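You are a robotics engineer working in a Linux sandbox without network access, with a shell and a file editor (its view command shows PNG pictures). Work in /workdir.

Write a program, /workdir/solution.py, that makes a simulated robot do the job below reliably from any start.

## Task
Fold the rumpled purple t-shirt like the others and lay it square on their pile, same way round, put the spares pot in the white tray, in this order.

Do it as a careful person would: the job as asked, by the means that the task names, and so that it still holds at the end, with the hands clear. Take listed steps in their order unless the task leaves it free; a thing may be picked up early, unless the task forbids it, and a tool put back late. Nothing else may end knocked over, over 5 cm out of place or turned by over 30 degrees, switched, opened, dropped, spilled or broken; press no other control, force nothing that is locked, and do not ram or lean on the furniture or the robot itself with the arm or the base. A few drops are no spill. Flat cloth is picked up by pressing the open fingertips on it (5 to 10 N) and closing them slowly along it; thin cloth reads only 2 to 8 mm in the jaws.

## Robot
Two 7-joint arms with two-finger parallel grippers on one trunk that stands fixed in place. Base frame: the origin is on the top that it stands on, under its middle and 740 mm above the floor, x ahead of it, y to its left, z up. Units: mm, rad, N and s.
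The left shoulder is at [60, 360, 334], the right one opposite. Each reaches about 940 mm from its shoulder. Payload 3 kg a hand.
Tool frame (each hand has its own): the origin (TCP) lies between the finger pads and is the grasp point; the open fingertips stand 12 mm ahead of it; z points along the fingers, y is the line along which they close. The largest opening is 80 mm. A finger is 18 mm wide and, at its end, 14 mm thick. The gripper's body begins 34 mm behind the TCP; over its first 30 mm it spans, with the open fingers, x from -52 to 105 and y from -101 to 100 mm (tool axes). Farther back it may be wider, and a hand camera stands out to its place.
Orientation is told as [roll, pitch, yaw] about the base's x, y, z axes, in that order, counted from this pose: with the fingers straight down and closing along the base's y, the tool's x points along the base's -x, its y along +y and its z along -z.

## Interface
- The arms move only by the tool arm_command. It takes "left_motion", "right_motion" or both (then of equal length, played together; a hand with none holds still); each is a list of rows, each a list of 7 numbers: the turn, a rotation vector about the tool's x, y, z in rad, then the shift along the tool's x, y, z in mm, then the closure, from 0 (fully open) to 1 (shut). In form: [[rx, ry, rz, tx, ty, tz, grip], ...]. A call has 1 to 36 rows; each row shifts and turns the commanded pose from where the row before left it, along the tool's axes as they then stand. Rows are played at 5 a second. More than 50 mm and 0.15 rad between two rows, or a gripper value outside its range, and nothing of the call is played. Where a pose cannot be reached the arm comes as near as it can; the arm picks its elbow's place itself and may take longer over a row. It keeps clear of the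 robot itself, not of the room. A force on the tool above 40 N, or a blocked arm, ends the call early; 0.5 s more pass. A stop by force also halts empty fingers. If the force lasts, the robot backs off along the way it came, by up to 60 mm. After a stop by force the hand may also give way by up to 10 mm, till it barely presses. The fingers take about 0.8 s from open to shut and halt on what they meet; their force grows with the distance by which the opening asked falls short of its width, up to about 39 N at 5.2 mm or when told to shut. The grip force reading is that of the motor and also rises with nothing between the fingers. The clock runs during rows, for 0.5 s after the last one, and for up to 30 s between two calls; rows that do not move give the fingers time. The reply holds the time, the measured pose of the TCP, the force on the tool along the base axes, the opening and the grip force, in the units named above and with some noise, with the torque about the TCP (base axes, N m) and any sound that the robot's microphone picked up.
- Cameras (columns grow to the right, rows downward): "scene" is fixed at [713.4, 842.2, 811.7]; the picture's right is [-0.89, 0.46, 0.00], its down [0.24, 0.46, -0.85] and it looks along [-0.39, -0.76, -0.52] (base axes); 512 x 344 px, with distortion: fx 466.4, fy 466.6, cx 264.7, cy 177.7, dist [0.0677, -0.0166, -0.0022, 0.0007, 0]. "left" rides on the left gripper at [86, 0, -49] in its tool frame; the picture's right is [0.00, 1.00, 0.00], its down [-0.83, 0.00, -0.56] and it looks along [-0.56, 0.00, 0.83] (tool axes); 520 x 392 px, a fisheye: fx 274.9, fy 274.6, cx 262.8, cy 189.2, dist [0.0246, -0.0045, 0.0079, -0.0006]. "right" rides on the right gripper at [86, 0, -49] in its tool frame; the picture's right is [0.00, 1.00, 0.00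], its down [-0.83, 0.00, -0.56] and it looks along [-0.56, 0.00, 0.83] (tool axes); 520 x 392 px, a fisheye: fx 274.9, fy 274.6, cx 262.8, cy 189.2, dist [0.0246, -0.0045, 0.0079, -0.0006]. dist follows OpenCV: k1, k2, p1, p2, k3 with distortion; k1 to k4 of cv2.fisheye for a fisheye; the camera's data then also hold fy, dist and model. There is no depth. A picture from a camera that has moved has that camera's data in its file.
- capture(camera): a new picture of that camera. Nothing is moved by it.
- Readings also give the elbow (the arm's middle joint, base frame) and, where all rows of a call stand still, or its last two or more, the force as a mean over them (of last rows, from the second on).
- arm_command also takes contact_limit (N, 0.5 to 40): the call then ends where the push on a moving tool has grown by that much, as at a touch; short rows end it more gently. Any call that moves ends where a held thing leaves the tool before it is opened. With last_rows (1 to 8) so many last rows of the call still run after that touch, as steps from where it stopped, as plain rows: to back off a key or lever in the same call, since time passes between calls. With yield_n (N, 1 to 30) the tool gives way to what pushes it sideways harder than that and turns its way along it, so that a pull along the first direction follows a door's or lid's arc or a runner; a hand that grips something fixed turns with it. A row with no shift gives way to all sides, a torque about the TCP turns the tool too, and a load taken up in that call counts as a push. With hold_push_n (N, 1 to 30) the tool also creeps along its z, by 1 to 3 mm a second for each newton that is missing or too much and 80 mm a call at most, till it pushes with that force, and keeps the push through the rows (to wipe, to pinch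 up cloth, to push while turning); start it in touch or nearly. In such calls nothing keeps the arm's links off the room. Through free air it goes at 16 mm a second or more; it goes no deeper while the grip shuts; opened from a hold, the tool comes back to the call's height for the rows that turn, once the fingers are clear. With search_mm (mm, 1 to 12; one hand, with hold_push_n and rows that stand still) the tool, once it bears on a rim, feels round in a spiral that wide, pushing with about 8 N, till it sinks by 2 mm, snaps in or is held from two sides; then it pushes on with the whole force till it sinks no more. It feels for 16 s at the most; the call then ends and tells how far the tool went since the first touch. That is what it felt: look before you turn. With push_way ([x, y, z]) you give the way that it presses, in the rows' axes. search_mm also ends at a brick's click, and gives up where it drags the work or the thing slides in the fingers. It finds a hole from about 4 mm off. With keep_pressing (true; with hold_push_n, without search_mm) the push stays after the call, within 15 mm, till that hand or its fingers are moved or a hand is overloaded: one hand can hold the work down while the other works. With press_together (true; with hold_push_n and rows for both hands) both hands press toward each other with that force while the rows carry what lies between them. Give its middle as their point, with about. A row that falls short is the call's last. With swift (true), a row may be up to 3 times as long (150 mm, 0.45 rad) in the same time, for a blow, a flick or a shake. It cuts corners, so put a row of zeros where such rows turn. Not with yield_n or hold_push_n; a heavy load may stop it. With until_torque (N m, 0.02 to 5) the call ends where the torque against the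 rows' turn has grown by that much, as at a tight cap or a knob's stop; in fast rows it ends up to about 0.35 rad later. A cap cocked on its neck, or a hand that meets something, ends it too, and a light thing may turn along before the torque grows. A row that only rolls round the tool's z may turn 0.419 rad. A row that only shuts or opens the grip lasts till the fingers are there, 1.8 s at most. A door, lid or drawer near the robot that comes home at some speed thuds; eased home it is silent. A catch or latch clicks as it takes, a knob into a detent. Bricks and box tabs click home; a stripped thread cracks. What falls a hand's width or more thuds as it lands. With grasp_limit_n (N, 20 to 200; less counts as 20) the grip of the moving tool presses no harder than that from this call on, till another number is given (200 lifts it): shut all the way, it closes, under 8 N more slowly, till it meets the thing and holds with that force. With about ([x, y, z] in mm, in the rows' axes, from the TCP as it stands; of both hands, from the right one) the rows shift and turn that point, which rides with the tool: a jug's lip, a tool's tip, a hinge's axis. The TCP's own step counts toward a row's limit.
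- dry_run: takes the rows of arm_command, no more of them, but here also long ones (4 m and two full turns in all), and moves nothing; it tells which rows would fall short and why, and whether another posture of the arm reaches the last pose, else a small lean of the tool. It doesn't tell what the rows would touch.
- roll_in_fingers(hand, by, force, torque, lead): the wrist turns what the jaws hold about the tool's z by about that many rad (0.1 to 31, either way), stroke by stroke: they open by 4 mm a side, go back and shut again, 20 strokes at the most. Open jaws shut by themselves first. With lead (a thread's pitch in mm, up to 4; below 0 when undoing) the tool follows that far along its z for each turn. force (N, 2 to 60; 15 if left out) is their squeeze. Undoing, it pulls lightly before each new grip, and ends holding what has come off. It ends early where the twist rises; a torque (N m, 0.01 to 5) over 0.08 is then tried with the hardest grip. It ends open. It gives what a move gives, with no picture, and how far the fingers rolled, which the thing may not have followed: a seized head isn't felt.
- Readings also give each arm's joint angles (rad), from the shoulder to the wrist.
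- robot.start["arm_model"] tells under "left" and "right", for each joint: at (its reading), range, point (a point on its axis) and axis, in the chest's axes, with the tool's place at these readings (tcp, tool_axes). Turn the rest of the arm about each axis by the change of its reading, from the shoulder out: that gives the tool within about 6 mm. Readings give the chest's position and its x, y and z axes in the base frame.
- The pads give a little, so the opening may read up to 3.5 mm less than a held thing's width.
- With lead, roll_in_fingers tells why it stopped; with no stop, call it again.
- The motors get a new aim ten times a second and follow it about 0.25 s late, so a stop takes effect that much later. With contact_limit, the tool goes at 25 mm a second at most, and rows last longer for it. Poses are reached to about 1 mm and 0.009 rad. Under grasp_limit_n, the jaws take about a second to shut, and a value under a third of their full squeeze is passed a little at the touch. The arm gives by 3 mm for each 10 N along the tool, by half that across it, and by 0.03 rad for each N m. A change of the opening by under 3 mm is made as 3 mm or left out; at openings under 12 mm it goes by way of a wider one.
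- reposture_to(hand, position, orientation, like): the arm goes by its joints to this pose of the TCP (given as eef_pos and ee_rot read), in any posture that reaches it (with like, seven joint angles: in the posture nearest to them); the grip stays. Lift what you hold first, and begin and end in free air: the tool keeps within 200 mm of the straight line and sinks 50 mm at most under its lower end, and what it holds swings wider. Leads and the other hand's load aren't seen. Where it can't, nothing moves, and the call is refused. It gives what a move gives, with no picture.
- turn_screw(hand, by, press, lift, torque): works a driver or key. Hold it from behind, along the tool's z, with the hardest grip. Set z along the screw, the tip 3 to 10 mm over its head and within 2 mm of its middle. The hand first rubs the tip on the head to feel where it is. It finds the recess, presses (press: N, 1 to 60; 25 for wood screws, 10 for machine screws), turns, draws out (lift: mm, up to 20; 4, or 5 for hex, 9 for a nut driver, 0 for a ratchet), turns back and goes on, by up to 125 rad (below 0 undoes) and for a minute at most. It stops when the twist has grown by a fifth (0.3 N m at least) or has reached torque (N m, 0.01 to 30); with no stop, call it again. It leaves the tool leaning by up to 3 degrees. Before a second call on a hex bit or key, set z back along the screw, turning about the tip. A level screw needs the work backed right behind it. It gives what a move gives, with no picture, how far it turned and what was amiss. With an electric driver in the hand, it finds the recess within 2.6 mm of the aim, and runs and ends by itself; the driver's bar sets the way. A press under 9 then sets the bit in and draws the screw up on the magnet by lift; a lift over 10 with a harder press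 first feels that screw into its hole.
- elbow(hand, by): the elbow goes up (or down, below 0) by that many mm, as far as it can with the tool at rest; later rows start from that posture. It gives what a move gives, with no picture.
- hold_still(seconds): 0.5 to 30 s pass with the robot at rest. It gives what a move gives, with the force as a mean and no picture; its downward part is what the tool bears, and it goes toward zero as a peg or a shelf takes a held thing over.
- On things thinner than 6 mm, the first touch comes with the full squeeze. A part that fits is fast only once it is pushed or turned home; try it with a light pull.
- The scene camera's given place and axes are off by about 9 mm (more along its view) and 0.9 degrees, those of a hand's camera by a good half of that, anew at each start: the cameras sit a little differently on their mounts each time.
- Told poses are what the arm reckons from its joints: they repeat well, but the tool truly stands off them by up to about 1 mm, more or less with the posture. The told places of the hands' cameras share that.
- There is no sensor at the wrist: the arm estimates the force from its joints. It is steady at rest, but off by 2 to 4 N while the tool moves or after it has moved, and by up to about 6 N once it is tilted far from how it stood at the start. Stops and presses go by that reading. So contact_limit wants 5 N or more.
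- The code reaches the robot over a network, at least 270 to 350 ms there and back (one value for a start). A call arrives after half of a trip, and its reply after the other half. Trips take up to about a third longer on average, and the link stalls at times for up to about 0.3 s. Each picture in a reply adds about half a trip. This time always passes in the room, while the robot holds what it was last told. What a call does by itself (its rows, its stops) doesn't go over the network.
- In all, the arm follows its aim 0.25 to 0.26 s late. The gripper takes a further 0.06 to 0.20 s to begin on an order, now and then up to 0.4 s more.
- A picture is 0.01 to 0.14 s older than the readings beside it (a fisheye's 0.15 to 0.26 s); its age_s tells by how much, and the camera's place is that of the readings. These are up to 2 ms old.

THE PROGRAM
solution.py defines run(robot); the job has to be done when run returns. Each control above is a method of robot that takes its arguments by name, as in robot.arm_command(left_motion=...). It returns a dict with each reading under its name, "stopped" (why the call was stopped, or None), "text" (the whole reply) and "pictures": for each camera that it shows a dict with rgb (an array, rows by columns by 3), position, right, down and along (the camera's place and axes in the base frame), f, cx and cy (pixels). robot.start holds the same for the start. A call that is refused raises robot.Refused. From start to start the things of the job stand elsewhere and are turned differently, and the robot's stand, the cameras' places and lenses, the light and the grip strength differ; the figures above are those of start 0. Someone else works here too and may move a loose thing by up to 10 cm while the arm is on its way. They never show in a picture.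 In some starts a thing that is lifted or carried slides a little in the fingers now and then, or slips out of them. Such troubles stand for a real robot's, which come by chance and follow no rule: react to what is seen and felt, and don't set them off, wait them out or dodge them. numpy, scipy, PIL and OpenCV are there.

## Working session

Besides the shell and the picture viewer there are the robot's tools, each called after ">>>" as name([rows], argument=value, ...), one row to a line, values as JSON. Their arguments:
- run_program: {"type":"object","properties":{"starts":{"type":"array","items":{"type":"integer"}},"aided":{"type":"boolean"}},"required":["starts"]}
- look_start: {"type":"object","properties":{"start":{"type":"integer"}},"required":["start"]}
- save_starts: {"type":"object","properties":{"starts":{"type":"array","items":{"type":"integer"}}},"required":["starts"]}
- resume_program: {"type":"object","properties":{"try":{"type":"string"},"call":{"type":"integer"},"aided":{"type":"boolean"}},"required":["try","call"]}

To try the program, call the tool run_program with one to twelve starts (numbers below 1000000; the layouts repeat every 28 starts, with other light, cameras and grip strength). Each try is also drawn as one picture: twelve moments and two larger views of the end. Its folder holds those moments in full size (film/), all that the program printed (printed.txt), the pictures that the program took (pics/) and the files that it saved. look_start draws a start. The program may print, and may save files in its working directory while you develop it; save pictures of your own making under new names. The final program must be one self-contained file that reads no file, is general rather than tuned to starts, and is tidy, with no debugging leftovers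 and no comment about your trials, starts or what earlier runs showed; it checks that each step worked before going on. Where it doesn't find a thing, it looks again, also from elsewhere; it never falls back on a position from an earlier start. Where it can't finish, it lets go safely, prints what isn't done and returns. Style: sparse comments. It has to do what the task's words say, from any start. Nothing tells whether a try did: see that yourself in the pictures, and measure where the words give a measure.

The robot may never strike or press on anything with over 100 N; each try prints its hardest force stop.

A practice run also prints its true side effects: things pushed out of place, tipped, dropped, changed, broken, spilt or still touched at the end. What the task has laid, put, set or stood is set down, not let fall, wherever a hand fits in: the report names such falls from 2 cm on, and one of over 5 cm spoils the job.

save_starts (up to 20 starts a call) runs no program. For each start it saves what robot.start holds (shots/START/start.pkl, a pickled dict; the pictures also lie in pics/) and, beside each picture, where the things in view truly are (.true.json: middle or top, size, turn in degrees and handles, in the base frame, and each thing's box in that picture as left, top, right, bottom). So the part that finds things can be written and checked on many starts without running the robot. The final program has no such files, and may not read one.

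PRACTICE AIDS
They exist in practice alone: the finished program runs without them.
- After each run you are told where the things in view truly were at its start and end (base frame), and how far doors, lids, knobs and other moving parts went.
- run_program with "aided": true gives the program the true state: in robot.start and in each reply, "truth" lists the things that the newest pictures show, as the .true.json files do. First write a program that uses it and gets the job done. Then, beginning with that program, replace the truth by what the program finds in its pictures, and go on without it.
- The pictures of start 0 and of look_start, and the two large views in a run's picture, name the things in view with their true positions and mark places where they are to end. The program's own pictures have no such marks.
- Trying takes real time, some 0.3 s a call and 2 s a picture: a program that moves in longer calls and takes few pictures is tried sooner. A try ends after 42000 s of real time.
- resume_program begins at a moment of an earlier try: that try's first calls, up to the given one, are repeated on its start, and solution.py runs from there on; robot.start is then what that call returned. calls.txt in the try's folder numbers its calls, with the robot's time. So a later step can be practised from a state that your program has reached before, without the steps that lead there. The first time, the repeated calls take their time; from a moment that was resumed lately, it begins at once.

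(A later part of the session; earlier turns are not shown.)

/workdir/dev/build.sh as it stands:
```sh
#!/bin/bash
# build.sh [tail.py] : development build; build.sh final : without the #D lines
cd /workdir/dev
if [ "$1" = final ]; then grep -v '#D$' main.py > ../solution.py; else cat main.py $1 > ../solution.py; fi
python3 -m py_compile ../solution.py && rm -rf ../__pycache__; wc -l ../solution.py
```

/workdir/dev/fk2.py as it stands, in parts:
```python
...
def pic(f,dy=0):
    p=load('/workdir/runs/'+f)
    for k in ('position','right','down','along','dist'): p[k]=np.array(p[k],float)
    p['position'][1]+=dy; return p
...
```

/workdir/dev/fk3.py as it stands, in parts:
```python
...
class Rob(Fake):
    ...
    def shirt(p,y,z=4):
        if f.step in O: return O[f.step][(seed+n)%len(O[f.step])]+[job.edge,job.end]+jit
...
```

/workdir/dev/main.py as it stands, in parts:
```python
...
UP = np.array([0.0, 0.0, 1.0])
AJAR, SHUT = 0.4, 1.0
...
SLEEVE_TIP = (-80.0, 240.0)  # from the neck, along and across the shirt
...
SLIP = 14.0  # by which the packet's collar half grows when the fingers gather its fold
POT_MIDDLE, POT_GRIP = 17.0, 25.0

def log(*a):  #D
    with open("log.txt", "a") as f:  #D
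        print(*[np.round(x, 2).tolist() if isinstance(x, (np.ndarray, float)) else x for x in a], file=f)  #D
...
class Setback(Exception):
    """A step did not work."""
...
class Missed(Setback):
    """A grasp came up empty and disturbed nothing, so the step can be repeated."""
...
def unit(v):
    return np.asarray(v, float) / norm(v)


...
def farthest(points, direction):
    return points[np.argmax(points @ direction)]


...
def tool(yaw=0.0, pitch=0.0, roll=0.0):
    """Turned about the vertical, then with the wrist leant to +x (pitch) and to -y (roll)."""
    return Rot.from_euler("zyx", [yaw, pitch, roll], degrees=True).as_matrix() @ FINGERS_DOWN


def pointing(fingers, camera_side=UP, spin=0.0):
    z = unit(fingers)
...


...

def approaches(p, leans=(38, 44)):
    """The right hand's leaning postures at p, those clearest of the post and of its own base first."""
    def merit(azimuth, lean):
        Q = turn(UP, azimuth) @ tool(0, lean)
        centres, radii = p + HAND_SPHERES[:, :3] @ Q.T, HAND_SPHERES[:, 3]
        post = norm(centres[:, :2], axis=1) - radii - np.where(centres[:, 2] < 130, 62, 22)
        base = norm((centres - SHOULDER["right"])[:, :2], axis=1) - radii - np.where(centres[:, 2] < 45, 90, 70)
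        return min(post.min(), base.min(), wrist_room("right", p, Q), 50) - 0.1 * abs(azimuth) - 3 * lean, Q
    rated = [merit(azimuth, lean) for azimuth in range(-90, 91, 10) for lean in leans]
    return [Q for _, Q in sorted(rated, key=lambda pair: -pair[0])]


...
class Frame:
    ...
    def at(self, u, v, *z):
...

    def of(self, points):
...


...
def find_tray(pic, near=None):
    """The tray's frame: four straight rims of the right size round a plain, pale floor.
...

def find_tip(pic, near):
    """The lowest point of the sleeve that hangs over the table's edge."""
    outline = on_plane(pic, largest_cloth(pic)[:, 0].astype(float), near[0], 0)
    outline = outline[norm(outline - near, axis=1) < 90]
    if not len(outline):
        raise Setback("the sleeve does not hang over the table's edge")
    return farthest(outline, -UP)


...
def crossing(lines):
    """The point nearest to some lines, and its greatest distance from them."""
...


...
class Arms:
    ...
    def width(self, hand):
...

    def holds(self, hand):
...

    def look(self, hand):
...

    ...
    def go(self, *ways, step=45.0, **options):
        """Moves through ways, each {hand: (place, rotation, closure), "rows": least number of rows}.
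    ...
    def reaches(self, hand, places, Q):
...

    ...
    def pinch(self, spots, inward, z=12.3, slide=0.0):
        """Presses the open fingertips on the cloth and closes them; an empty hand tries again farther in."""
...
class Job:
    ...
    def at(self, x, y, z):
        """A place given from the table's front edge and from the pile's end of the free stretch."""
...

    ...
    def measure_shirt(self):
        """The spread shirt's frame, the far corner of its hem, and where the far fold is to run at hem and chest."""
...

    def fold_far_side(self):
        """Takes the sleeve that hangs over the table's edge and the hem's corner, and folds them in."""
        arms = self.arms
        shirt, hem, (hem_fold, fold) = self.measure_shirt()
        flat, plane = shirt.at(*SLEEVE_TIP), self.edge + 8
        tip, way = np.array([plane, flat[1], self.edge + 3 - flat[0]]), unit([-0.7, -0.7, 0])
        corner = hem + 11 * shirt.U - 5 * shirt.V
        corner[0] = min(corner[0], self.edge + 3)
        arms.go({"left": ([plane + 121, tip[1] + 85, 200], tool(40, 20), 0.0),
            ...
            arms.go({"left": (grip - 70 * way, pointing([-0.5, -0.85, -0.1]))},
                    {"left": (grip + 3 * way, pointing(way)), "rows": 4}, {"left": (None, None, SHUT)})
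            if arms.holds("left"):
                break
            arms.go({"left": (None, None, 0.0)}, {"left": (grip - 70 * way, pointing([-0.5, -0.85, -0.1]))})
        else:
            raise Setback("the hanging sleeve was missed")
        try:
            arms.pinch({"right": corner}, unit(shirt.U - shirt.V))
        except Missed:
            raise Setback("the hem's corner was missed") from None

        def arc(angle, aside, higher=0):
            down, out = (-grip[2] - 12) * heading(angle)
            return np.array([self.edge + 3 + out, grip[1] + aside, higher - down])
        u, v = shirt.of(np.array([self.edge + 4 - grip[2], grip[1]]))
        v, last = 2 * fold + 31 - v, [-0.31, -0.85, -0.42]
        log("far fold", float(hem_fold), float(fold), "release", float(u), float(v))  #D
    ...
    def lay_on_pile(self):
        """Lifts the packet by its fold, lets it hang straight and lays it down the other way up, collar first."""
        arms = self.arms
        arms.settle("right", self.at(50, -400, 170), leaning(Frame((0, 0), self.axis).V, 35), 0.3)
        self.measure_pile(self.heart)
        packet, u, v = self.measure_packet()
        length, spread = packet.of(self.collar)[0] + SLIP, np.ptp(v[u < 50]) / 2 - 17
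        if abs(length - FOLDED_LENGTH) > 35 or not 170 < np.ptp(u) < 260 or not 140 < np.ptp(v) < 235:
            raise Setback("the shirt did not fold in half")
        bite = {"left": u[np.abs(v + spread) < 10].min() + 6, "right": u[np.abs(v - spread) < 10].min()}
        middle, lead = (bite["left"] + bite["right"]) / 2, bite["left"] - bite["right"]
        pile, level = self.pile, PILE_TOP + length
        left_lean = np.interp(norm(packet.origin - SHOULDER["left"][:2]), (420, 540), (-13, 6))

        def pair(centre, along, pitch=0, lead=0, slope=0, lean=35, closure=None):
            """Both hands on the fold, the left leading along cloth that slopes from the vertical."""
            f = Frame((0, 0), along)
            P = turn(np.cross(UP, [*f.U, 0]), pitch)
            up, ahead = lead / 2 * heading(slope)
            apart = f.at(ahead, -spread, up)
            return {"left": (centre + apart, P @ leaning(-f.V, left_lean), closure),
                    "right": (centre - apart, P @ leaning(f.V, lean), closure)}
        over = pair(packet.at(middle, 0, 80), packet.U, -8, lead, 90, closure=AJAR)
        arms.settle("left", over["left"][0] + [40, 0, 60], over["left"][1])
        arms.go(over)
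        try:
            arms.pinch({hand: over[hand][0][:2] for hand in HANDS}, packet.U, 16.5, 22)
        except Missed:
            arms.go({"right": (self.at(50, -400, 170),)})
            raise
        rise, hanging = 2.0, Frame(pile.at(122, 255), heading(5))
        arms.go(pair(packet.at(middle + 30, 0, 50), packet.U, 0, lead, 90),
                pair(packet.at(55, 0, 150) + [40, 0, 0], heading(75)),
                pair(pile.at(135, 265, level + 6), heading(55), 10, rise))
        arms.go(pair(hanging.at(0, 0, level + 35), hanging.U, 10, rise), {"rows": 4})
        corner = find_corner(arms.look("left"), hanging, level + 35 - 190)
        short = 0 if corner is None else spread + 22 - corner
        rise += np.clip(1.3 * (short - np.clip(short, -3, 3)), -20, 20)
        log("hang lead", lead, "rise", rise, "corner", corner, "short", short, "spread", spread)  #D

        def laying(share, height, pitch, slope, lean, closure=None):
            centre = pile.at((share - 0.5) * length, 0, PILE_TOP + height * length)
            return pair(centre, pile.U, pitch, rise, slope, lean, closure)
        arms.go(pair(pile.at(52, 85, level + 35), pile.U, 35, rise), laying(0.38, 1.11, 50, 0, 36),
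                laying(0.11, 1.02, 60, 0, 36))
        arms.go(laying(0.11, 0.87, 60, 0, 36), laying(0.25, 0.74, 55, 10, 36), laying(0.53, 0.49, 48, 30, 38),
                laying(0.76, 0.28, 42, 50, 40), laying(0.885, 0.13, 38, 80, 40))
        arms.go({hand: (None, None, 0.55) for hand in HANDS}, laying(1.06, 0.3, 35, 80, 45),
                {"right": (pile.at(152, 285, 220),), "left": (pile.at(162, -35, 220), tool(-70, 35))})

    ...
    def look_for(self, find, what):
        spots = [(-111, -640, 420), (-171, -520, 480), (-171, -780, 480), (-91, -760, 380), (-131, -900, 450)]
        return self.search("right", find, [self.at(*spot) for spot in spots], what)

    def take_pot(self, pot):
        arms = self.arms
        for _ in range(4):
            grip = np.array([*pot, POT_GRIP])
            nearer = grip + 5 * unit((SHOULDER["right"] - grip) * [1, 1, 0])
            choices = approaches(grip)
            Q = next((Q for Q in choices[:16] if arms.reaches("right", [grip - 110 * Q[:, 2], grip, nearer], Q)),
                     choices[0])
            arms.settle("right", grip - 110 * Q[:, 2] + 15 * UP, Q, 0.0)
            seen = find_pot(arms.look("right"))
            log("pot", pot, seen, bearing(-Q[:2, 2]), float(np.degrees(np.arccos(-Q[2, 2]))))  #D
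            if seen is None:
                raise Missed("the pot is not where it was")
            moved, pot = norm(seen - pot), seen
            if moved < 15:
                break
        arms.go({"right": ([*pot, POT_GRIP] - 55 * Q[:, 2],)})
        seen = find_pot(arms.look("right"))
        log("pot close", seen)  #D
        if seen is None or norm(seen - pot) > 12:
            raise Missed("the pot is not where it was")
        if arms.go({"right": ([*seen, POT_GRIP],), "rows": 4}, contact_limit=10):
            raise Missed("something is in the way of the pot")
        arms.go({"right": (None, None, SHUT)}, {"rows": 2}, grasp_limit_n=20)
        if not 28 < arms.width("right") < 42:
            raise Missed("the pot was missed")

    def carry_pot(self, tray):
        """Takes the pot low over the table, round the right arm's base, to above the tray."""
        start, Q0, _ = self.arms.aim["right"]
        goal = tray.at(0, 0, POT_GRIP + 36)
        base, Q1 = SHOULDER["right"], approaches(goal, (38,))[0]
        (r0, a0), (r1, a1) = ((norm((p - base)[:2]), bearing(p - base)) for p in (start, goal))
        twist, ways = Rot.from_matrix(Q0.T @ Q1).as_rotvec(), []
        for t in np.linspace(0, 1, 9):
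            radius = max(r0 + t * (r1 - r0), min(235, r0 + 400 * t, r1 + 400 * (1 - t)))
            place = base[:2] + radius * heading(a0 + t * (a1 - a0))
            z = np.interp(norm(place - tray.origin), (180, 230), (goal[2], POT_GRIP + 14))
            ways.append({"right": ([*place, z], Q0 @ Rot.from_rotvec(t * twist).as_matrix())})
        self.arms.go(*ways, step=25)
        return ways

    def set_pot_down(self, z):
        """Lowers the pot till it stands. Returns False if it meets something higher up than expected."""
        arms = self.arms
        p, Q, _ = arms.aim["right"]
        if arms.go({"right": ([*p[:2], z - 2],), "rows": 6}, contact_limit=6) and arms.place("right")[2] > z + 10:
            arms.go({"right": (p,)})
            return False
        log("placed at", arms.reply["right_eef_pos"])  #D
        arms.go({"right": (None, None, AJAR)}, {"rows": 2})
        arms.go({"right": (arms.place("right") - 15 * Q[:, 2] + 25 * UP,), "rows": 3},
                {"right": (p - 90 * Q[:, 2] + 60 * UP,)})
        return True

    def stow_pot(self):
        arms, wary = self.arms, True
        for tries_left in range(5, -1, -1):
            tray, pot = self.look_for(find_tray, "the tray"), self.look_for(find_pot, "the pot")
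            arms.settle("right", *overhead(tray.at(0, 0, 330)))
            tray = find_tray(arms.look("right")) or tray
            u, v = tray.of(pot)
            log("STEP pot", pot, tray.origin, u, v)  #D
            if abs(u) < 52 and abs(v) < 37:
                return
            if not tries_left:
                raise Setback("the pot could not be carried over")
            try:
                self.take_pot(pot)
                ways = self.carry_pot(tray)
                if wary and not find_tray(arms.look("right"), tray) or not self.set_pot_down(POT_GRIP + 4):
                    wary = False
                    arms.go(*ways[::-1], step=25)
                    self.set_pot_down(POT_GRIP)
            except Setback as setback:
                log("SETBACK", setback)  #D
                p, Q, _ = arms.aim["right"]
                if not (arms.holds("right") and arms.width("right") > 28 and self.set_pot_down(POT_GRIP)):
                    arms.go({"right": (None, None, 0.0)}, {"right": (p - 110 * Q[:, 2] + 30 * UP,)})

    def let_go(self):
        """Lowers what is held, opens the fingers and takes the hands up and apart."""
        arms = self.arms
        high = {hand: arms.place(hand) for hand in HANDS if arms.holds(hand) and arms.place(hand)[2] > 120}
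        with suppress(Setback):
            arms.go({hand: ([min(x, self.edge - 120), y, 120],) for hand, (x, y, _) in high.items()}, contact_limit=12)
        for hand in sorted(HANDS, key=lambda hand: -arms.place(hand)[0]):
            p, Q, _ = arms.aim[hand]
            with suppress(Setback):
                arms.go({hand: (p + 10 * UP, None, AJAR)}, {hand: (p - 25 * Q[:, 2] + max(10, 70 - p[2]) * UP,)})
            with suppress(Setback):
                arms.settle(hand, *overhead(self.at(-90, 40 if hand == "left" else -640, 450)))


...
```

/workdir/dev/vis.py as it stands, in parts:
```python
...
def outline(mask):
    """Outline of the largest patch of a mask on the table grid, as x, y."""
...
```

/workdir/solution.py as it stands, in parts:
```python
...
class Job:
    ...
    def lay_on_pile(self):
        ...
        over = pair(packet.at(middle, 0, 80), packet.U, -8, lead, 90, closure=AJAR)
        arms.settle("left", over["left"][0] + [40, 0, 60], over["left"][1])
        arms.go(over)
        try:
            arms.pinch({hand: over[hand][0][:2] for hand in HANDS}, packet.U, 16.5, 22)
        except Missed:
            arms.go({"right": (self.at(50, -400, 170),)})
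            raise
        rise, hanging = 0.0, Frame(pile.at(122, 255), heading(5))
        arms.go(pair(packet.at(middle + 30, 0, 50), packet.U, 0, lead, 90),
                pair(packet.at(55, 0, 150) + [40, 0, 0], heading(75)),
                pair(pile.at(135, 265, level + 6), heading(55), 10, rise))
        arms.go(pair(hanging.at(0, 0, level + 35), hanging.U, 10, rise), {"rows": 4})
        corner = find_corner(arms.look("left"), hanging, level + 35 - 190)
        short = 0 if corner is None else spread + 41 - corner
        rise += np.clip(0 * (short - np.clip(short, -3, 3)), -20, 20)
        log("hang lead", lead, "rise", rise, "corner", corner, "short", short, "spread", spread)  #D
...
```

```bash
cd /workdir/dev; python3 - <<'EOF'
s=open('main.py').read()
def rep(o,n,c=1):
    global s
    assert s.count(o)==c,(s.count(o),o); s=s.replace(o,n)

# lay_on_pile
rep("""        length, spread = packet.of(self.collar)[0] + SLIP, np.ptp(v[u < 50]) / 2 - 17
""","""        length, spread = packet.of(self.collar)[0] + SLIP, np.ptp(v[u < 50]) / 2 - np.mean(INSET)
""")
rep("""        bite = {"left": u[np.abs(v + spread) < 10].min() + 6, "right": u[np.abs(v - spread) < 10].min()}
""","""        aside = (INSET[0] - INSET[1]) / 2
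        bite = {"left": u[np.abs(v - aside + spread) < 10].min() + 6, "right": u[np.abs(v - aside - spread) < 10].min()}
""")
rep("(420, 540), (-13, 6))","(420, 540), (-11, 8))")
rep("slope=0, lean=35, closure=None)","slope=0, lean=38, closure=None)")
rep("""            apart = f.at(ahead, -spread, up)
""","""            centre, apart = centre + f.at(0, aside, 0), f.at(ahead, -spread, up)
""")
rep("rise, hanging = 2.0, Frame","rise, hanging = 0.0, Frame")
rep("spread + 22 - corner","spread + np.mean(INSET) + 5 - corner")
rep("np.clip(1.3 * (short - np.clip(short, -3, 3)), -20, 20)","np.clip(0.5 * (short - np.clip(short, -3, 3)), -10, 10)")
rep("laying(0.38, 1.11, 50, 0, 36),\n                laying(0.11, 1.02, 60, 0, 36))","laying(0.38, 1.11, 50, 0, 38),\n                laying(0.11, 1.02, 60, 0, 38))")
rep("laying(0.11, 0.87, 60, 0, 36), laying(0.25, 0.74, 55, 10, 36)","laying(0.11, 0.87, 60, 0, 38), laying(0.25, 0.74, 55, 10, 38)")
rep("POT_MIDDLE, POT_GRIP =","INSET = (22.0, 30.0)  # of the left and the right hand from the packet's sides\nPOT_MIDDLE, POT_GRIP =")

# sleeve tip by crossing
rep('''def find_tip(pic, near):
    """The lowest point of the sleeve that hangs over the table's edge."""
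''','''def tip_ray(pic, near):
    """The line of sight to the lowest point of the sleeve that hangs over the table's edge."""
''')
rep("    return farthest(outline, -UP)\n","    return pic[\"position\"], unit(outline[outline[:, 2] < outline[:, 2].min() + 2].mean(0) - pic[\"position\"])\n")
old=s[s.index("    def fold_far_side(self):"):s.index("        try:\n            arms.pinch({\"right\": corner}")]
new='''    def take_tip(self, tip):
        """Grips the lowest point of the sleeve that hangs over the table's edge, and returns where."""
        arms, way, level = self.arms, unit([-0.7, -0.7, 0]), pointing([-0.5, -0.85, -0.1])
        for bite in (14, 20, 26):
            lines = []
            for place, Q in (([121, 60, 125], pointing([-0.5, -0.7, -0.4])), ([90, 10, 5], pointing([-0.35, -0.9, -0.25])),
                             ([52, 28, 12], level)):
                arms.go({"left": (tip + place, Q)})
                lines.append(tip_ray(arms.look("left"), tip))
            seen, doubt = crossing(lines)
            log("tip", tip, seen, float(doubt), [(o + d * (tip[0] - o[0]) / d[0]).round().tolist() for o, d in lines])  #D
            if doubt > 6 or abs(seen[0] - tip[0]) > 25:
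                eye, sight = lines[1]
                seen = eye + sight * (tip[0] - eye[0]) / sight[0]
            grip = seen + bite * UP
            arms.go({"left": (grip - 70 * way, level)}, {"left": (grip + 3 * way, pointing(way)), "rows": 4},
                    {"left": (None, None, SHUT)})
            if arms.holds("left"):
                return grip
            arms.go({"left": (None, None, 0.0)}, {"left": (grip - 70 * way, level)},
                    {"left": (tip + [125, 30, 5], pointing([-0.35, -0.9, -0.25]))})
        raise Setback("the hanging sleeve was missed")

    def fold_far_side(self):
        """Takes the sleeve that hangs over the table's edge and the hem's corner, and folds them in."""
        arms = self.arms
        shirt, hem, (hem_fold, fold) = self.measure_shirt()
        flat = shirt.at(*SLEEVE_TIP)
        tip = np.array([self.edge + 9, flat[1], self.edge + 3 - flat[0]])
        corner = hem + 11 * shirt.U - 5 * shirt.V
        corner[0] = min(corner[0], self.edge + 3)
        arms.go({"left": ([tip[0] + 121, tip[1] + 85, 200], tool(40, 20), 0.0), "right": ([*corner, 90], tool(90), 0.62)})
        grip = self.take_tip(tip)
'''
s=s.replace(old,new)

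# let_go
rep('''            p, Q, _ = arms.aim[hand]
            with suppress(Setback):
                arms.go({hand: (p + 10 * UP, None, AJAR)}, {hand: (p - 25 * Q[:, 2] + max(10, 70 - p[2]) * UP,)})
''','''            p, Q, _ = arms.aim[hand]
            clear = np.array([self.edge + 135, p[1] + 30, p[2]]) if p[2] < 0 else p - 25 * Q[:, 2]
            with suppress(Setback):
                arms.go({hand: (p + 10 * UP, None, AJAR)}, {hand: (clear + 10 * UP,)},
                        {hand: ([*clear[:2], max(clear[2] + 10, 90)],)})
''')

# pot
rep("(-91, -760, 380), (-131, -900, 450)]","(-91, -760, 380)]")
rep('''            choices = approaches(grip)
            Q = next((Q for Q in choices[:16] if arms.reaches("right", [grip - 110 * Q[:, 2], grip, nearer], Q)),
                     choices[0])
''','''            choices = approaches(grip, (38, 44))[:16] + approaches(grip, (50,))[:8]
            Q = next((Q for Q in choices if arms.reaches("right", [grip - 110 * Q[:, 2], grip, nearer], Q)), choices[16])
''')
rep("def approaches(p, leans=(38, 44)):","def approaches(p, leans):")
rep('''    def take_pot(self, pot):
''','''    def take_pot(self, pot):
        """Grips the pot, looking again on the way as it may be moved. Returns the height of the grip."""
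''')
rep('''            raise Missed("the pot was missed")
''','''            raise Missed("the pot was missed")
        return arms.place("right")[2]
''')
rep("goal = tray.at(0, 0, POT_GRIP + 36)","goal = tray.at(0, 0, start[2] + 36)")
rep("(goal[2], POT_GRIP + 14))","(goal[2], start[2] + 14))")
rep('''    def set_pot_down(self, z):
        """Lowers the pot till it stands. Returns False if it meets something higher up than expected."""
''','''    def set_pot_down(self, z, leeway=np.inf):
        """Lowers the pot till it stands and lets go, unless it meets something more than the leeway above z."""
''')
rep('arms.place("right")[2] > z + 10:','arms.place("right")[2] > z + leeway:')
old=s[s.index("            try:\n                self.take_pot(pot)"):s.index("    def let_go")]
new='''            height = POT_GRIP
            try:
                height = self.take_pot(pot)
                ways = self.carry_pot(tray)
                if wary and not find_tray(arms.look("right"), tray) or not self.set_pot_down(height + 4, 10):
                    wary = False
                    arms.go(*ways[::-1], step=25)
                    self.set_pot_down(height)
            except Setback as setback:
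                log("SETBACK", setback)  #D
                p, Q, _ = arms.aim["right"]
                if arms.holds("right") and arms.width("right") > 28:
                    self.set_pot_down(height)
                else:
                    arms.go({"right": (None, None, 0.0)}, {"right": (p - 110 * Q[:, 2] + 30 * UP,)})

'''
s=s.replace(old,new)
open('main.py','w').write(s)
EOF
grep -n "approaches(" main.py; grep -n "find_tip\|tip_ray" main.py *.py | head; cat fk3.py | head -70
```

```text
116:def approaches(p, leans):
955:            choices = approaches(grip, (38, 44))[:16] + approaches(grip, (50,))[:8]
981:        base, Q1 = SHOULDER["right"], approaches(goal, (38,))[0]
main.py:388:def tip_ray(pic, near):
main.py:764:                lines.append(tip_ray(arms.look("left"), tip))
fk3.py:77:    M.lowest_ray=lambda p:None; low=[rng.uniform(-15,40),rng.uniform(-25,40),-508]; M.crossing=lambda l:(job.arms.place('left')+low,1); M.find_tip=lambda p,t:t+[0,-22,rng.uniform(-8,8)]
main.py:388:def tip_ray(pic, near):
main.py:764:                lines.append(tip_ray(arms.look("left"), tip))
main_037.py:385:def find_tip(pic, near):
main_037.py:753:            grip = find_tip(arms.look("left"), tip) + 14 * UP
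main_041.py:386:def find_tip(pic, near):
main_041.py:755:            grip = find_tip(arms.look("left"), tip) + 14 * UP
main_047.py:387:def find_tip(pic, near):
"""Kinematic replay with stubbed perception; prints the worst clearances for each step."""
import sys,os,types,warnings,inspect,glob,re,collections; warnings.simplefilter('ignore')
from fake import *
from fk2 import pic
import cv2
os.chdir('/tmp')
SRC=open('/workdir/dev/main.py').read().replace('packet.of(self.collar)[0] + SLIP,','np.random.uniform(220,238),')
def module():
    M=types.ModuleType('m'); exec(SRC,M.__dict__); M.log=lambda *a:None; return M
def outlines():
    if os.path.exists('/tmp/outl.pkl'): return pickle.load(open('/tmp/outl.pkl','rb'))
    M=module(); O=collections.defaultdict(list)
    for r in sorted(glob.glob('/workdir/runs/0[2-9]?_*/log.txt')):
        t=open(r).read()
        if 'STEP fold_far_side' not in t or not t.count('look left') or r<"/workdir/runs/040" or "survey edge" not in t: continue
        m=np.array(eval(re.search(r"mount (.*)",t)[1])['left']); e,end=map(float,re.search(r"survey edge (\S+) .* end (\S+)",t).groups())
        F=sorted(glob.glob(r[:-7]+'pics/*_left.png'))[1:]; step=None; k=0
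        for l in t.split('\n'):
            if l.startswith('STEP'): step=l[5:]
            if 'look left' in l:
                p=pic(F[k][14:]); k+=1
                if step in('take_sleeve','fold_far_side','fold_in_half','lay_on_pile') and p['position'][2]>400 and p['position'][1]<end-50:
                    O[step].append(M.find_shirt(M.remounted(p,m),end+(-15 if step=="lay_on_pile" else 15),8)-[e,end])
    if not O['lay_on_pile']: O['lay_on_pile'].append(M.find_shirt(pic('018_start3/pics/054_left'),385,12)-[471,388])
    pickle.dump(dict(O),open('/tmp/outl.pkl','wb')); return O
class Rob(Fake):
    def note(s):
        for k,v in s.margins().items():
            kk=(s.step,':'.join(k.split(':')[:(1 if k.startswith('arms') else 2)]))
            if v<s.worst.get(kk,(1e9,))[0]: s.worst[kk]=(v,k,s.n)
    def arm_command(s,left_motion=None,right_motion=None,**kw):
        mo={h:m for h,m in(('left',left_motion),('right',right_motion)) if m}; s.n+=1
        for i in range(len(list(mo.values())[0])):
            for h,m in mo.items():
                p,R=s.cmd[h]; r=np.array(m[i]); s.cmd[h]=p+R@r[3:6],R@Rot.from_rotvec(r[:3]).as_matrix(); s.g[h]=r[6]
                assert np.linalg.norm(r[3:6])<=50 and np.linalg.norm(r[:3])<=.15,(h,i,r)
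                s.q[h]=ik(h,p+R@r[3:6]/2,R@Rot.from_rotvec(r[:3]/2).as_matrix(),s.q[h],3)[0]
                s.q[h],e,er=ik(h,*s.cmd[h],s.q[h],15)
                if e>3 or er>.02:
                    kk=(s.step,h[0]+':reach'); s.worst[kk]=min(s.worst.get(kk,(0,)),(-max(e,er*100),h[0]+':reach',s.n))
            s.note()
        s.say(mo); return s.reply()
    def say(s,hs,w=''):
        if V and re.search(V,s.step): print(s.n,s.step,w,' '.join('%s %s q%s'%(h[0],s.cmd[h][0].round().astype(int).tolist(),s.q[h].round(1).tolist()) for h in hs).replace(', ',','))
    def reposture_to(s,hand,position,orientation,like):
        p,Q=np.array(position),orient(*orientation); rg=np.array(kin.M[hand]['range']); like=np.clip(like,rg[:,0]+.05,rg[:,1]-.05)
        q=ik(hand,p,Q,like,200)[0]
        for _ in range(12):
            n=null(hand,q); q,e,er=ik(hand,p,Q,q+n*np.clip(n@(like-q),-.2,.2),50)
        q=ik(hand,p,Q,q+null(hand,q)*np.random.uniform(-.12,.12),50)[0]
        q0=s.q[hand]; s.n+=1
        if e>3: s.worst[(s.step,hand[0]+':reach')]=(-e,'settle',s.n)
        for t in np.linspace(0,1,12): s.q[hand]=q0+(q-q0)*t; s.note()
        s.cmd[hand]=p,Q; s.say([hand],'settle'); return s.reply()
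    def elbow(s,hand,by):
        z=lambda q:fk(hand,q)[2][3][2]*np.sign(by); z0=z(s.q[hand]); s.n+=1
        for _ in range(80):
            n=null(hand,s.q[hand]); c=[ik(hand,*s.cmd[hand],s.q[hand]+k*n,20) for k in(-.06,.06)]
            q=max([x[0] for x in c if x[1]<2] or [s.q[hand]],key=z)
            if z(q)<z(s.q[hand])+.05 or z(q)-z0>abs(by): break
            s.q[hand]=q; s.note()
        s.say([hand],'elbow'); return s.reply()
def null(h,q):
    a,R,pts,ax=fk(h,q); return np.linalg.svd(np.vstack([np.cross(ax,a-pts).T/300,ax.T]))[2][-1]
def one(n,seed):
    M=module(); f=Rob(n); f.worst={}; f.step='survey'; rng=np.random.default_rng(seed*100+n); O=outlines(); T=f.start['truth'][0]
    py=185 if f.B else 485; job=M.Job(f); pile=M.Frame((278,py-1),(1,0)); edge=rng.uniform(467,474); jit=rng.uniform(-8,8,2)
    def log(*a):
        if a[0]=='STEP': f.step=a[1]
    M.log=log; M.Arms.look=lambda s,h:{'position':np.zeros(3)}; M.remounted=lambda p,m:p; M.calibrate=lambda p:np.zeros(6)
```

```bash
cd /workdir/dev; sed -n 70,110p fk3.py
```

```text
    M.log=log; M.Arms.look=lambda s,h:{'position':np.zeros(3)}; M.remounted=lambda p,m:p; M.calibrate=lambda p:np.zeros(6)
    M.find_heart=lambda p:np.array([293.,py-2]); M.find_pile=lambda p,t=0:(pile,220,183); M.find_edge=lambda p:np.array([[edge,0,0]]); M.find_tray=lambda p,n=None:None
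    M.find_pot=lambda p:np.array([200.,py-97-rng.choice([480,600])])
    def shirt(p,y,z=4):
        if f.step in O: return O[f.step][(seed+n)%len(O[f.step])]+[job.edge,job.end]+jit
    M.find_shirt=shirt; cuff=M.find_cuff; c=np.array(T['own_corners'][3][:2]); i=M.heading(M.bearing(np.array(T['centre'][:2])-c)-4)
    M.find_cuff=lambda o:[(c-9*i,i)]*2 if f.step=='hang' else cuff(o)
    M.lowest_ray=lambda p:None; low=[rng.uniform(-15,40),rng.uniform(-25,40),-508]; M.crossing=lambda l:(job.arms.place('left')+low,1); M.find_tip=lambda p,t:t+[0,-22,rng.uniform(-8,8)]
    M.find_corner=lambda *a:rng.uniform(80,100); M.X=eval(os.environ.get('X','M.X')) if hasattr(M,'X') else 0
    try: job.survey(); job.fold_shirt()
    except M.Setback as e: print(n,'SETBACK',f.step,e)
    return f.B,f.worst
V=os.environ.get('V')
if __name__=='__main__':
    from multiprocessing import Pool
    outlines(); ns=list(map(int,sys.argv[1:])) or range(28); W={}
    for n,(B,w) in zip(ns,Pool(1 if V else 2).starmap(one,[(n,int(os.environ.get('SEED',0))) for n in ns])):
        for (st,k),(v,name,c) in w.items():
            if v<W.get((B,st,k),(1e9,))[0]: W[B,st,k]=(v,name,c,n)
    for B in (False,True):
        for st in dict.fromkeys(k[1] for k in W):
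            t=' '.join('%s=%.0f(s%d c%d)'%(x[1],x[0],x[3],x[2]) for (b,s_,k),x in W.items() if b==B and s_==st and x[0]<(5 if 'table' in k or 'pile' in k or ':j' in k else 60 if 'arms' in k else 35 if 'side' in k else 20))
            if t: print('AB'[B],st,t)
```

```bash
cd /workdir/dev; python3 - <<'EOF'
s=open('fk3.py').read()
s=s.replace("M.crossing=lambda l:(job.arms.place('left')+low,1); M.find_tip=lambda p,t:t+[0,-22,rng.uniform(-8,8)]","M.crossing=lambda l:(job.arms.place('left')+low,1) if len(l)==2 else (l[0][0]+[2,-22,rng.uniform(-8,8)],1); M.tip_ray=lambda p,t:(t,np.ones(3))")
open('fk3.py','w').write(s)
EOF
time python3 fk3.py 2>&1 | cut -c1-260; ./build.sh
```

```text
A survey r:back=-26(s3 c1) r:side=8(s12 c2)
A lay_diagonal l:back=9(s11 c17)
A take_sleeve arms:B-J2=59(s1 c21)
A fold_far_side l:pile:cam=-0(s3 c37)
A fold_in_half arms:box-J=34(s2 c45)
A lay_on_pile arms:B-B=23(s17 c59)
B hang arms:B-S1=-2(s24 c10)
B lay_diagonal arms:box-B=37(s24 c18)
B take_sleeve arms:h0-B=21(s22 c20)
B spread arms:B-B=43(s19 c22)
B fold_far_side l:pile:h0=-1(s4 c36)
B fold_in_half arms:W-B=30(s22 c46)
B lay_on_pile arms:B-B=29(s7 c60)
1063 ../solution.py
real	0m49.836s
user	1m26.999s
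sys	0m0.107s
```

>>> run_program(starts=[60,62,58,61,77,59,63,67,68,69,70,78], aided=true)

```text
start 60: the program ran to its end; ended at 293 s after 136 calls; force stops 0; side effects: none; picture: runs/055_start60/film.png
truly, at the start (base frame, mm): purple t-shirt middle [252.0, -136.0, 22.0], its own corners (two of the hem, then the upper outer ends) [[303.0, -112.0, 3.0], [248.0, -142.0, 2.0], [219.0, -74.0, 1.0], [297.0, -250.0, 2.0]], the middle of its top edge [207.0, -171.0, 2.0], 22% lying open; spares pot middle [251.0, -412.0, 17.0], turned -67.0 degrees; order tray top [132.0, -645.0, 4.0], turned 135.0 degrees; white tray middle [132.0, -645.0, 11.0], turned 135.0 degrees
truly, at the end (base frame, mm): purple t-shirt middle [268.0, 182.0, 54.0], its own corners (two of the hem, then the upper outer ends) [[200.0, 129.0, 46.0], [199.0, 237.0, 51.0], [210.0, 135.0, 69.0], [197.0, 215.0, 44.0]], the middle of its top edge [155.0, 190.0, 21.0], 28% lying open; spares pot middle [124.0, -652.0, 21.0], turned -50.0 degrees; order tray top [132.0, -645.0, 4.0], turned 135.0 degrees; white tray middle [132.0, -645.0, 11.0], turned 135.0 degrees; folded purple t-shirt middle [277.0, 185.0, 31.0], turned 92.0 degrees; folded purple t-shirt middle [267.0, 180.0, 10.0], turned 89.0 degrees

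start 62: the program ran to its end; ended at 263 s after 113 calls; force stops 0; side effects: none; picture: runs/055_start62/film.png
truly, at the start (base frame, mm): purple t-shirt middle [197.0, 118.0, 22.0], its own corners (two of the hem, then the upper outer ends) [[252.0, 131.0, 3.0], [192.0, 114.0, 2.0], [178.0, 186.0, 1.0], [217.0, -3.0, 1.0]], the middle of its top edge [145.0, 93.0, 2.0], 22% lying open; spares pot middle [201.0, -173.0, 17.0], turned 126.0 degrees; order tray top [340.0, -311.0, 4.0], turned -65.0 degrees; white tray middle [340.0, -311.0, 11.0], turned -65.0 degrees
truly, at the end (base frame, mm): purple t-shirt middle [279.0, 483.0, 57.0], its own corners (two of the hem, then the upper outer ends) [[196.0, 391.0, 46.0], [194.0, 548.0, 49.0], [254.0, 435.0, 70.0], [216.0, 529.0, 57.0]], the middle of its top edge [166.0, 496.0, 43.0], 28% lying open; spares pot middle [341.0, -312.0, 21.0], turned 125.0 degrees; order tray top [340.0, -311.0, 4.0], turned -65.0 degrees; white tray middle [340.0, -311.0, 11.0], turned -65.0 degrees; folded purple t-shirt middle [275.0, 485.0, 31.0], turned 91.0 degrees; folded purple t-shirt middle [265.0, 481.0, 10.0], turned 89.0 degrees

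start 58: the program ran to its end; ended at 262 s after 119 calls; force stops 0; side effects: none; picture: runs/055_start58/film.png
truly, at the start (base frame, mm): purple t-shirt middle [313.0, 123.0, 22.0], its own corners (two of the hem, then the upper outer ends) [[358.0, 156.0, 3.0], [310.0, 116.0, 2.0], [268.0, 176.0, 1.0], [380.0, 19.0, 1.0]], the middle of its top edge [276.0, 79.0, 2.0], 22% lying open; spares pot middle [52.0, -177.0, 17.0], turned -151.0 degrees; order tray top [277.0, -146.0, 4.0], turned -162.0 degrees
truly, at the end (base frame, mm): purple t-shirt middle [275.0, 483.0, 57.0], its own corners (two of the hem, then the upper outer ends) [[189.0, 426.0, 47.0], [216.0, 562.0, 45.0], [232.0, 433.0, 70.0], [222.0, 534.0, 62.0]], the middle of its top edge [160.0, 482.0, 41.0], 26% lying open; spares pot middle [276.0, -144.0, 21.0], turned 139.0 degrees; order tray top [277.0, -146.0, 4.0], turned -162.0 degrees; white tray middle [277.0, -146.0, 11.0], turned -162.0 degrees; folded purple t-shirt middle [275.0, 485.0, 31.0], turned 91.0 degrees; folded purple t-shirt middle [265.0, 481.0, 10.0], turned 89.0 degrees

start 61: the program ran to its end; ended at 273 s after 115 calls; force stops 0; side effects: none; picture: runs/055_start61/film.png
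truly, at the start (base frame, mm): purple t-shirt middle [270.0, 14.0, 22.0], its own corners (two of the hem, then the upper outer ends) [[309.0, 54.0, 3.0], [268.0, 7.0, 2.0], [217.0, 60.0, 1.0], [352.0, -78.0, 1.0]], the middle of its top edge [239.0, -35.0, 2.0], 22% lying open; spares pot middle [168.0, -218.0, 17.0], turned 78.0 degrees; order tray top [343.0, -257.0, 4.0], turned 10.0 degrees; white tray middle [343.0, -257.0, 11.0], turned 10.0 degrees
truly, at the end (base frame, mm): purple t-shirt middle [272.0, 486.0, 55.0], its own corners (two of the hem, then the upper outer ends) [[191.0, 449.0, 44.0], [204.0, 537.0, 58.0], [215.0, 434.0, 69.0], [215.0, 535.0, 54.0]], the middle of its top edge [155.0, 484.0, 33.0], 27% lying open; spares pot middle [345.0, -260.0, 21.0], turned 28.0 degrees; order tray top [343.0, -257.0, 4.0], turned 10.0 degrees; white tray middle [343.0, -257.0, 11.0], turned 10.0 degrees; folded purple t-shirt middle [275.0, 485.0, 31.0], turned 91.0 degrees; folded purple t-shirt middle [265.0, 481.0, 10.0], turned 89.0 degrees

start 77: the program ran to its end; ended at 252 s after 113 calls; force stops 0; side effects: none; picture: runs/055_start77/film.png
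truly, at the start (base frame, mm): purple t-shirt middle [277.0, 157.0, 22.0], its own corners (two of the hem, then the upper outer ends) [[322.0, 189.0, 3.0], [274.0, 150.0, 2.0], [233.0, 211.0, 1.0], [343.0, 53.0, 2.0]], the middle of its top edge [239.0, 113.0, 2.0], 22% lying open; spares pot middle [104.0, -213.0, 17.0], turned 63.0 degrees; order tray top [321.0, -135.0, 4.0], turned 125.0 degrees; white tray middle [321.0, -135.0, 11.0], turned 125.0 degrees
truly, at the end (base frame, mm): purple t-shirt middle [280.0, 486.0, 56.0], its own corners (two of the hem, then the upper outer ends) [[190.0, 418.0, 44.0], [202.0, 545.0, 43.0], [231.0, 432.0, 60.0], [237.0, 532.0, 67.0]], the middle of its top edge [162.0, 498.0, 42.0], 28% lying open; spares pot middle [323.0, -140.0, 21.0], turned 11.0 degrees; order tray top [321.0, -135.0, 4.0], turned 125.0 degrees; white tray middle [321.0, -135.0, 11.0], turned 125.0 degrees; folded purple t-shirt middle [276.0, 485.0, 31.0], turned 91.0 degrees; folded purple t-shirt middle [266.0, 481.0, 10.0], turned 89.0 degrees

start 59: the program ran to its end; ended at 264 s after 113 calls; force stops 0; side effects: none; picture: runs/055_start59/film.png
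truly, at the start (base frame, mm): purple t-shirt middle [279.0, 13.0, 22.0], its own corners (two of the hem, then the upper outer ends) [[334.0, 13.0, 3.0], [273.0, 9.0, 2.0], [275.0, 83.0, 1.0], [270.0, -110.0, 2.0]], the middle of its top edge [222.0, 0.0, 2.0], 22% lying open; spares pot middle [64.0, -194.0, 17.0], turned -101.0 degrees; order tray top [256.0, -355.0, 4.0], turned 148.0 degrees; white tray middle [256.0, -355.0, 11.0], turned 148.0 degrees
truly, at the end (base frame, mm): purple t-shirt middle [272.0, 486.0, 56.0], its own corners (two of the hem, then the upper outer ends) [[205.0, 438.0, 43.0], [192.0, 543.0, 49.0], [223.0, 431.0, 76.0], [206.0, 532.0, 52.0]], the middle of its top edge [158.0, 481.0, 36.0], 27% lying open; spares pot middle [247.0, -354.0, 21.0], turned 178.0 degrees; order tray top [256.0, -355.0, 4.0], turned 148.0 degrees; white tray middle [256.0, -355.0, 11.0], turned 148.0 degrees; folded purple t-shirt middle [276.0, 485.0, 31.0], turned 91.0 degrees; folded purple t-shirt middle [265.0, 481.0, 10.0], turned 89.0 degrees

start 63: the program ran to its end; ended at 109 s after 65 calls; force stops 0; side effects: none; picture: runs/055_start63/film.png
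truly, at the start (base frame, mm): purple t-shirt middle [321.0, -172.0, 22.0], its own corners (two of the hem, then the upper outer ends) [[367.0, -140.0, 3.0], [318.0, -179.0, 2.0], [277.0, -118.0, 1.0], [386.0, -277.0, 2.0]], the middle of its top edge [283.0, -215.0, 2.0], 22% lying open; spares pot middle [137.0, -615.0, 17.0], turned -33.0 degrees; order tray top [338.0, -449.0, 4.0], turned -4.0 degrees; white tray middle [338.0, -449.0, 11.0], turned -4.0 degrees
truly, at the end (base frame, mm): purple t-shirt middle [321.0, -172.0, 22.0], its own corners (two of the hem, then the upper outer ends) [[367.0, -140.0, 3.0], [318.0, -179.0, 2.0], [277.0, -118.0, 1.0], [386.0, -277.0, 2.0]], the middle of its top edge [283.0, -215.0, 2.0], 22% lying open; spares pot middle [336.0, -448.0, 21.0], turned -34.0 degrees; order tray top [338.0, -449.0, 4.0], turned -4.0 degrees; white tray middle [338.0, -449.0, 11.0], turned -4.0 degrees; folded purple t-shirt middle [275.0, 185.0, 31.0], turned 91.0 degrees; folded purple t-shirt middle [265.0, 181.0, 10.0], turned 89.0 degrees
Not done: folding the shirt on to the pile, because the sleeve is not where it was.

start 67: the program ran to its end; ended at 247 s after 109 calls; force stops 0; side effects: none; picture: runs/055_start67/film.png
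truly, at the start (base frame, mm): purple t-shirt middle [235.0, 48.0, 22.0], its own corners (two of the hem, then the upper outer ends) [[290.0, 53.0, 3.0], [229.0, 44.0, 2.0], [225.0, 118.0, 1.0], [237.0, -75.0, 1.0]], the middle of its top edge [180.0, 31.0, 2.0], 22% lying open; spares pot middle [147.0, -187.0, 17.0], turned 108.0 degrees; order tray top [281.0, -291.0, 4.0], turned 59.0 degrees; white tray middle [281.0, -291.0, 11.0], turned 59.0 degrees
truly, at the end (base frame, mm): purple t-shirt middle [374.0, 253.0, 14.0], its own corners (two of the hem, then the upper outer ends) [[438.0, 340.0, 23.0], [361.0, 358.0, 14.0], [434.0, 277.0, 5.0], [297.0, 278.0, 21.0]], the middle of its top edge [378.0, 360.0, 2.0], 23% lying open; spares pot middle [273.0, -294.0, 21.0], turned 68.0 degrees; order tray top [281.0, -291.0, 4.0], turned 59.0 degrees; white tray middle [281.0, -291.0, 11.0], turned 59.0 degrees; folded purple t-shirt middle [275.0, 485.0, 31.0], turned 91.0 degrees; folded purple t-shirt middle [265.0, 481.0, 10.0], turned 89.0 degrees
Not done: folding the shirt on to the pile, because a move ended early (out of reach).

start 68: the program ran to its end; ended at 271 s after 113 calls; force stops 0; side effects: none; picture: runs/055_start68/film.png
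truly, at the start (base frame, mm): purple t-shirt middle [284.0, 91.0, 22.0], its own corners (two of the hem, then the upper outer ends) [[339.0, 96.0, 3.0], [278.0, 87.0, 2.0], [273.0, 161.0, 1.0], [287.0, -32.0, 2.0]], the middle of its top edge [229.0, 73.0, 2.0], 22% lying open; spares pot middle [48.0, -167.0, 17.0], turned -101.0 degrees; order tray top [300.0, -258.0, 4.0], turned 111.0 degrees; white tray middle [300.0, -258.0, 11.0], turned 111.0 degrees
truly, at the end (base frame, mm): purple t-shirt middle [278.0, 493.0, 53.0], its own corners (two of the hem, then the upper outer ends) [[190.0, 426.0, 45.0], [192.0, 556.0, 44.0], [235.0, 440.0, 65.0], [226.0, 537.0, 54.0]], the middle of its top edge [161.0, 504.0, 42.0], 28% lying open; spares pot middle [303.0, -262.0, 21.0], turned -170.0 degrees; order tray top [300.0, -258.0, 4.0], turned 111.0 degrees; white tray middle [300.0, -258.0, 11.0], turned 111.0 degrees; folded purple t-shirt middle [277.0, 485.0, 31.0], turned 92.0 degrees; folded purple t-shirt middle [267.0, 480.0, 10.0], turned 89.0 degrees

start 69: the program ran to its end; ended at 284 s after 135 calls; force stops 0; side effects: none; picture: runs/055_start69/film.png
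truly, at the start (base frame, mm): purple t-shirt middle [280.0, 43.0, 22.0], its own corners (two of the hem, then the upper outer ends) [[334.0, 54.0, 3.0], [274.0, 39.0, 2.0], [263.0, 111.0, 1.0], [295.0, -79.0, 2.0]], the middle of its top edge [227.0, 20.0, 2.0], 22% lying open; spares pot middle [120.0, -233.0, 17.0], turned 157.0 degrees; order tray top [307.0, -194.0, 4.0], turned -44.0 degrees; white tray middle [307.0, -194.0, 11.0], turned -44.0 degrees
truly, at the end (base frame, mm): purple t-shirt middle [274.0, 488.0, 56.0], its own corners (two of the hem, then the upper outer ends) [[177.0, 436.0, 49.0], [176.0, 536.0, 43.0], [244.0, 431.0, 65.0], [229.0, 546.0, 61.0]], the middle of its top edge [166.0, 495.0, 44.0], 26% lying open; spares pot middle [310.0, -198.0, 21.0], turned 137.0 degrees; order tray top [307.0, -194.0, 4.0], turned -44.0 degrees; white tray middle [307.0, -194.0, 11.0], turned -44.0 degrees; folded purple t-shirt middle [275.0, 485.0, 31.0], turned 91.0 degrees; folded purple t-shirt middle [265.0, 481.0, 10.0], turned 89.0 degrees

start 70: the program ran to its end; ended at 274 s after 117 calls; force stops 0; side effects: none; picture: runs/055_start70/film.png
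truly, at the start (base frame, mm): purple t-shirt middle [300.0, -230.0, 22.0], its own corners (two of the hem, then the upper outer ends) [[355.0, -222.0, 3.0], [295.0, -234.0, 2.0], [286.0, -161.0, 1.0], [310.0, -352.0, 2.0]], the middle of its top edge [246.0, -251.0, 2.0], 22% lying open; spares pot middle [153.0, -620.0, 17.0], turned 41.0 degrees; order tray top [336.0, -552.0, 4.0], turned 117.0 degrees; white tray middle [336.0, -552.0, 11.0], turned 117.0 degrees
truly, at the end (base frame, mm): purple t-shirt middle [275.0, 186.0, 56.0], its own corners (two of the hem, then the upper outer ends) [[207.0, 107.0, 48.0], [199.0, 210.0, 49.0], [227.0, 136.0, 62.0], [207.0, 235.0, 56.0]], the middle of its top edge [160.0, 203.0, 40.0], 28% lying open; spares pot middle [335.0, -550.0, 21.0], turned 41.0 degrees; order tray top [336.0, -552.0, 4.0], turned 117.0 degrees; white tray middle [336.0, -552.0, 11.0], turned 117.0 degrees; folded purple t-shirt middle [277.0, 185.0, 31.0], turned 92.0 degrees; folded purple t-shirt middle [267.0, 181.0, 10.0], turned 89.0 degrees
Not done: folding the shirt on to the pile, because it does not lie square on the pile.

start 78: the program ran to its end; ended at 294 s after 130 calls; force stops 0; side effects: none; picture: runs/055_start78/film.png
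truly, at the start (base frame, mm): purple t-shirt middle [266.0, -175.0, 22.0], its own corners (two of the hem, then the upper outer ends) [[321.0, -166.0, 3.0], [261.0, -179.0, 2.0], [251.0, -106.0, 1.0], [277.0, -297.0, 2.0]], the middle of its top edge [212.0, -196.0, 2.0], 22% lying open; spares pot middle [54.0, -631.0, 17.0], turned 17.0 degrees; order tray top [228.0, -585.0, 4.0], turned 71.0 degrees; white tray middle [228.0, -585.0, 11.0], turned 71.0 degrees
truly, at the end (base frame, mm): purple t-shirt middle [280.0, 186.0, 54.0], its own corners (two of the hem, then the upper outer ends) [[185.0, 111.0, 44.0], [178.0, 217.0, 43.0], [242.0, 131.0, 61.0], [225.0, 233.0, 54.0]], the middle of its top edge [174.0, 192.0, 45.0], 27% lying open; spares pot middle [227.0, -584.0, 21.0], turned 30.0 degrees; order tray top [228.0, -585.0, 4.0], turned 71.0 degrees; white tray middle [228.0, -585.0, 11.0], turned 71.0 degrees; folded purple t-shirt middle [275.0, 185.0, 31.0], turned 91.0 degrees; folded purple t-shirt middle [265.0, 181.0, 10.0], turned 89.0 degrees
```

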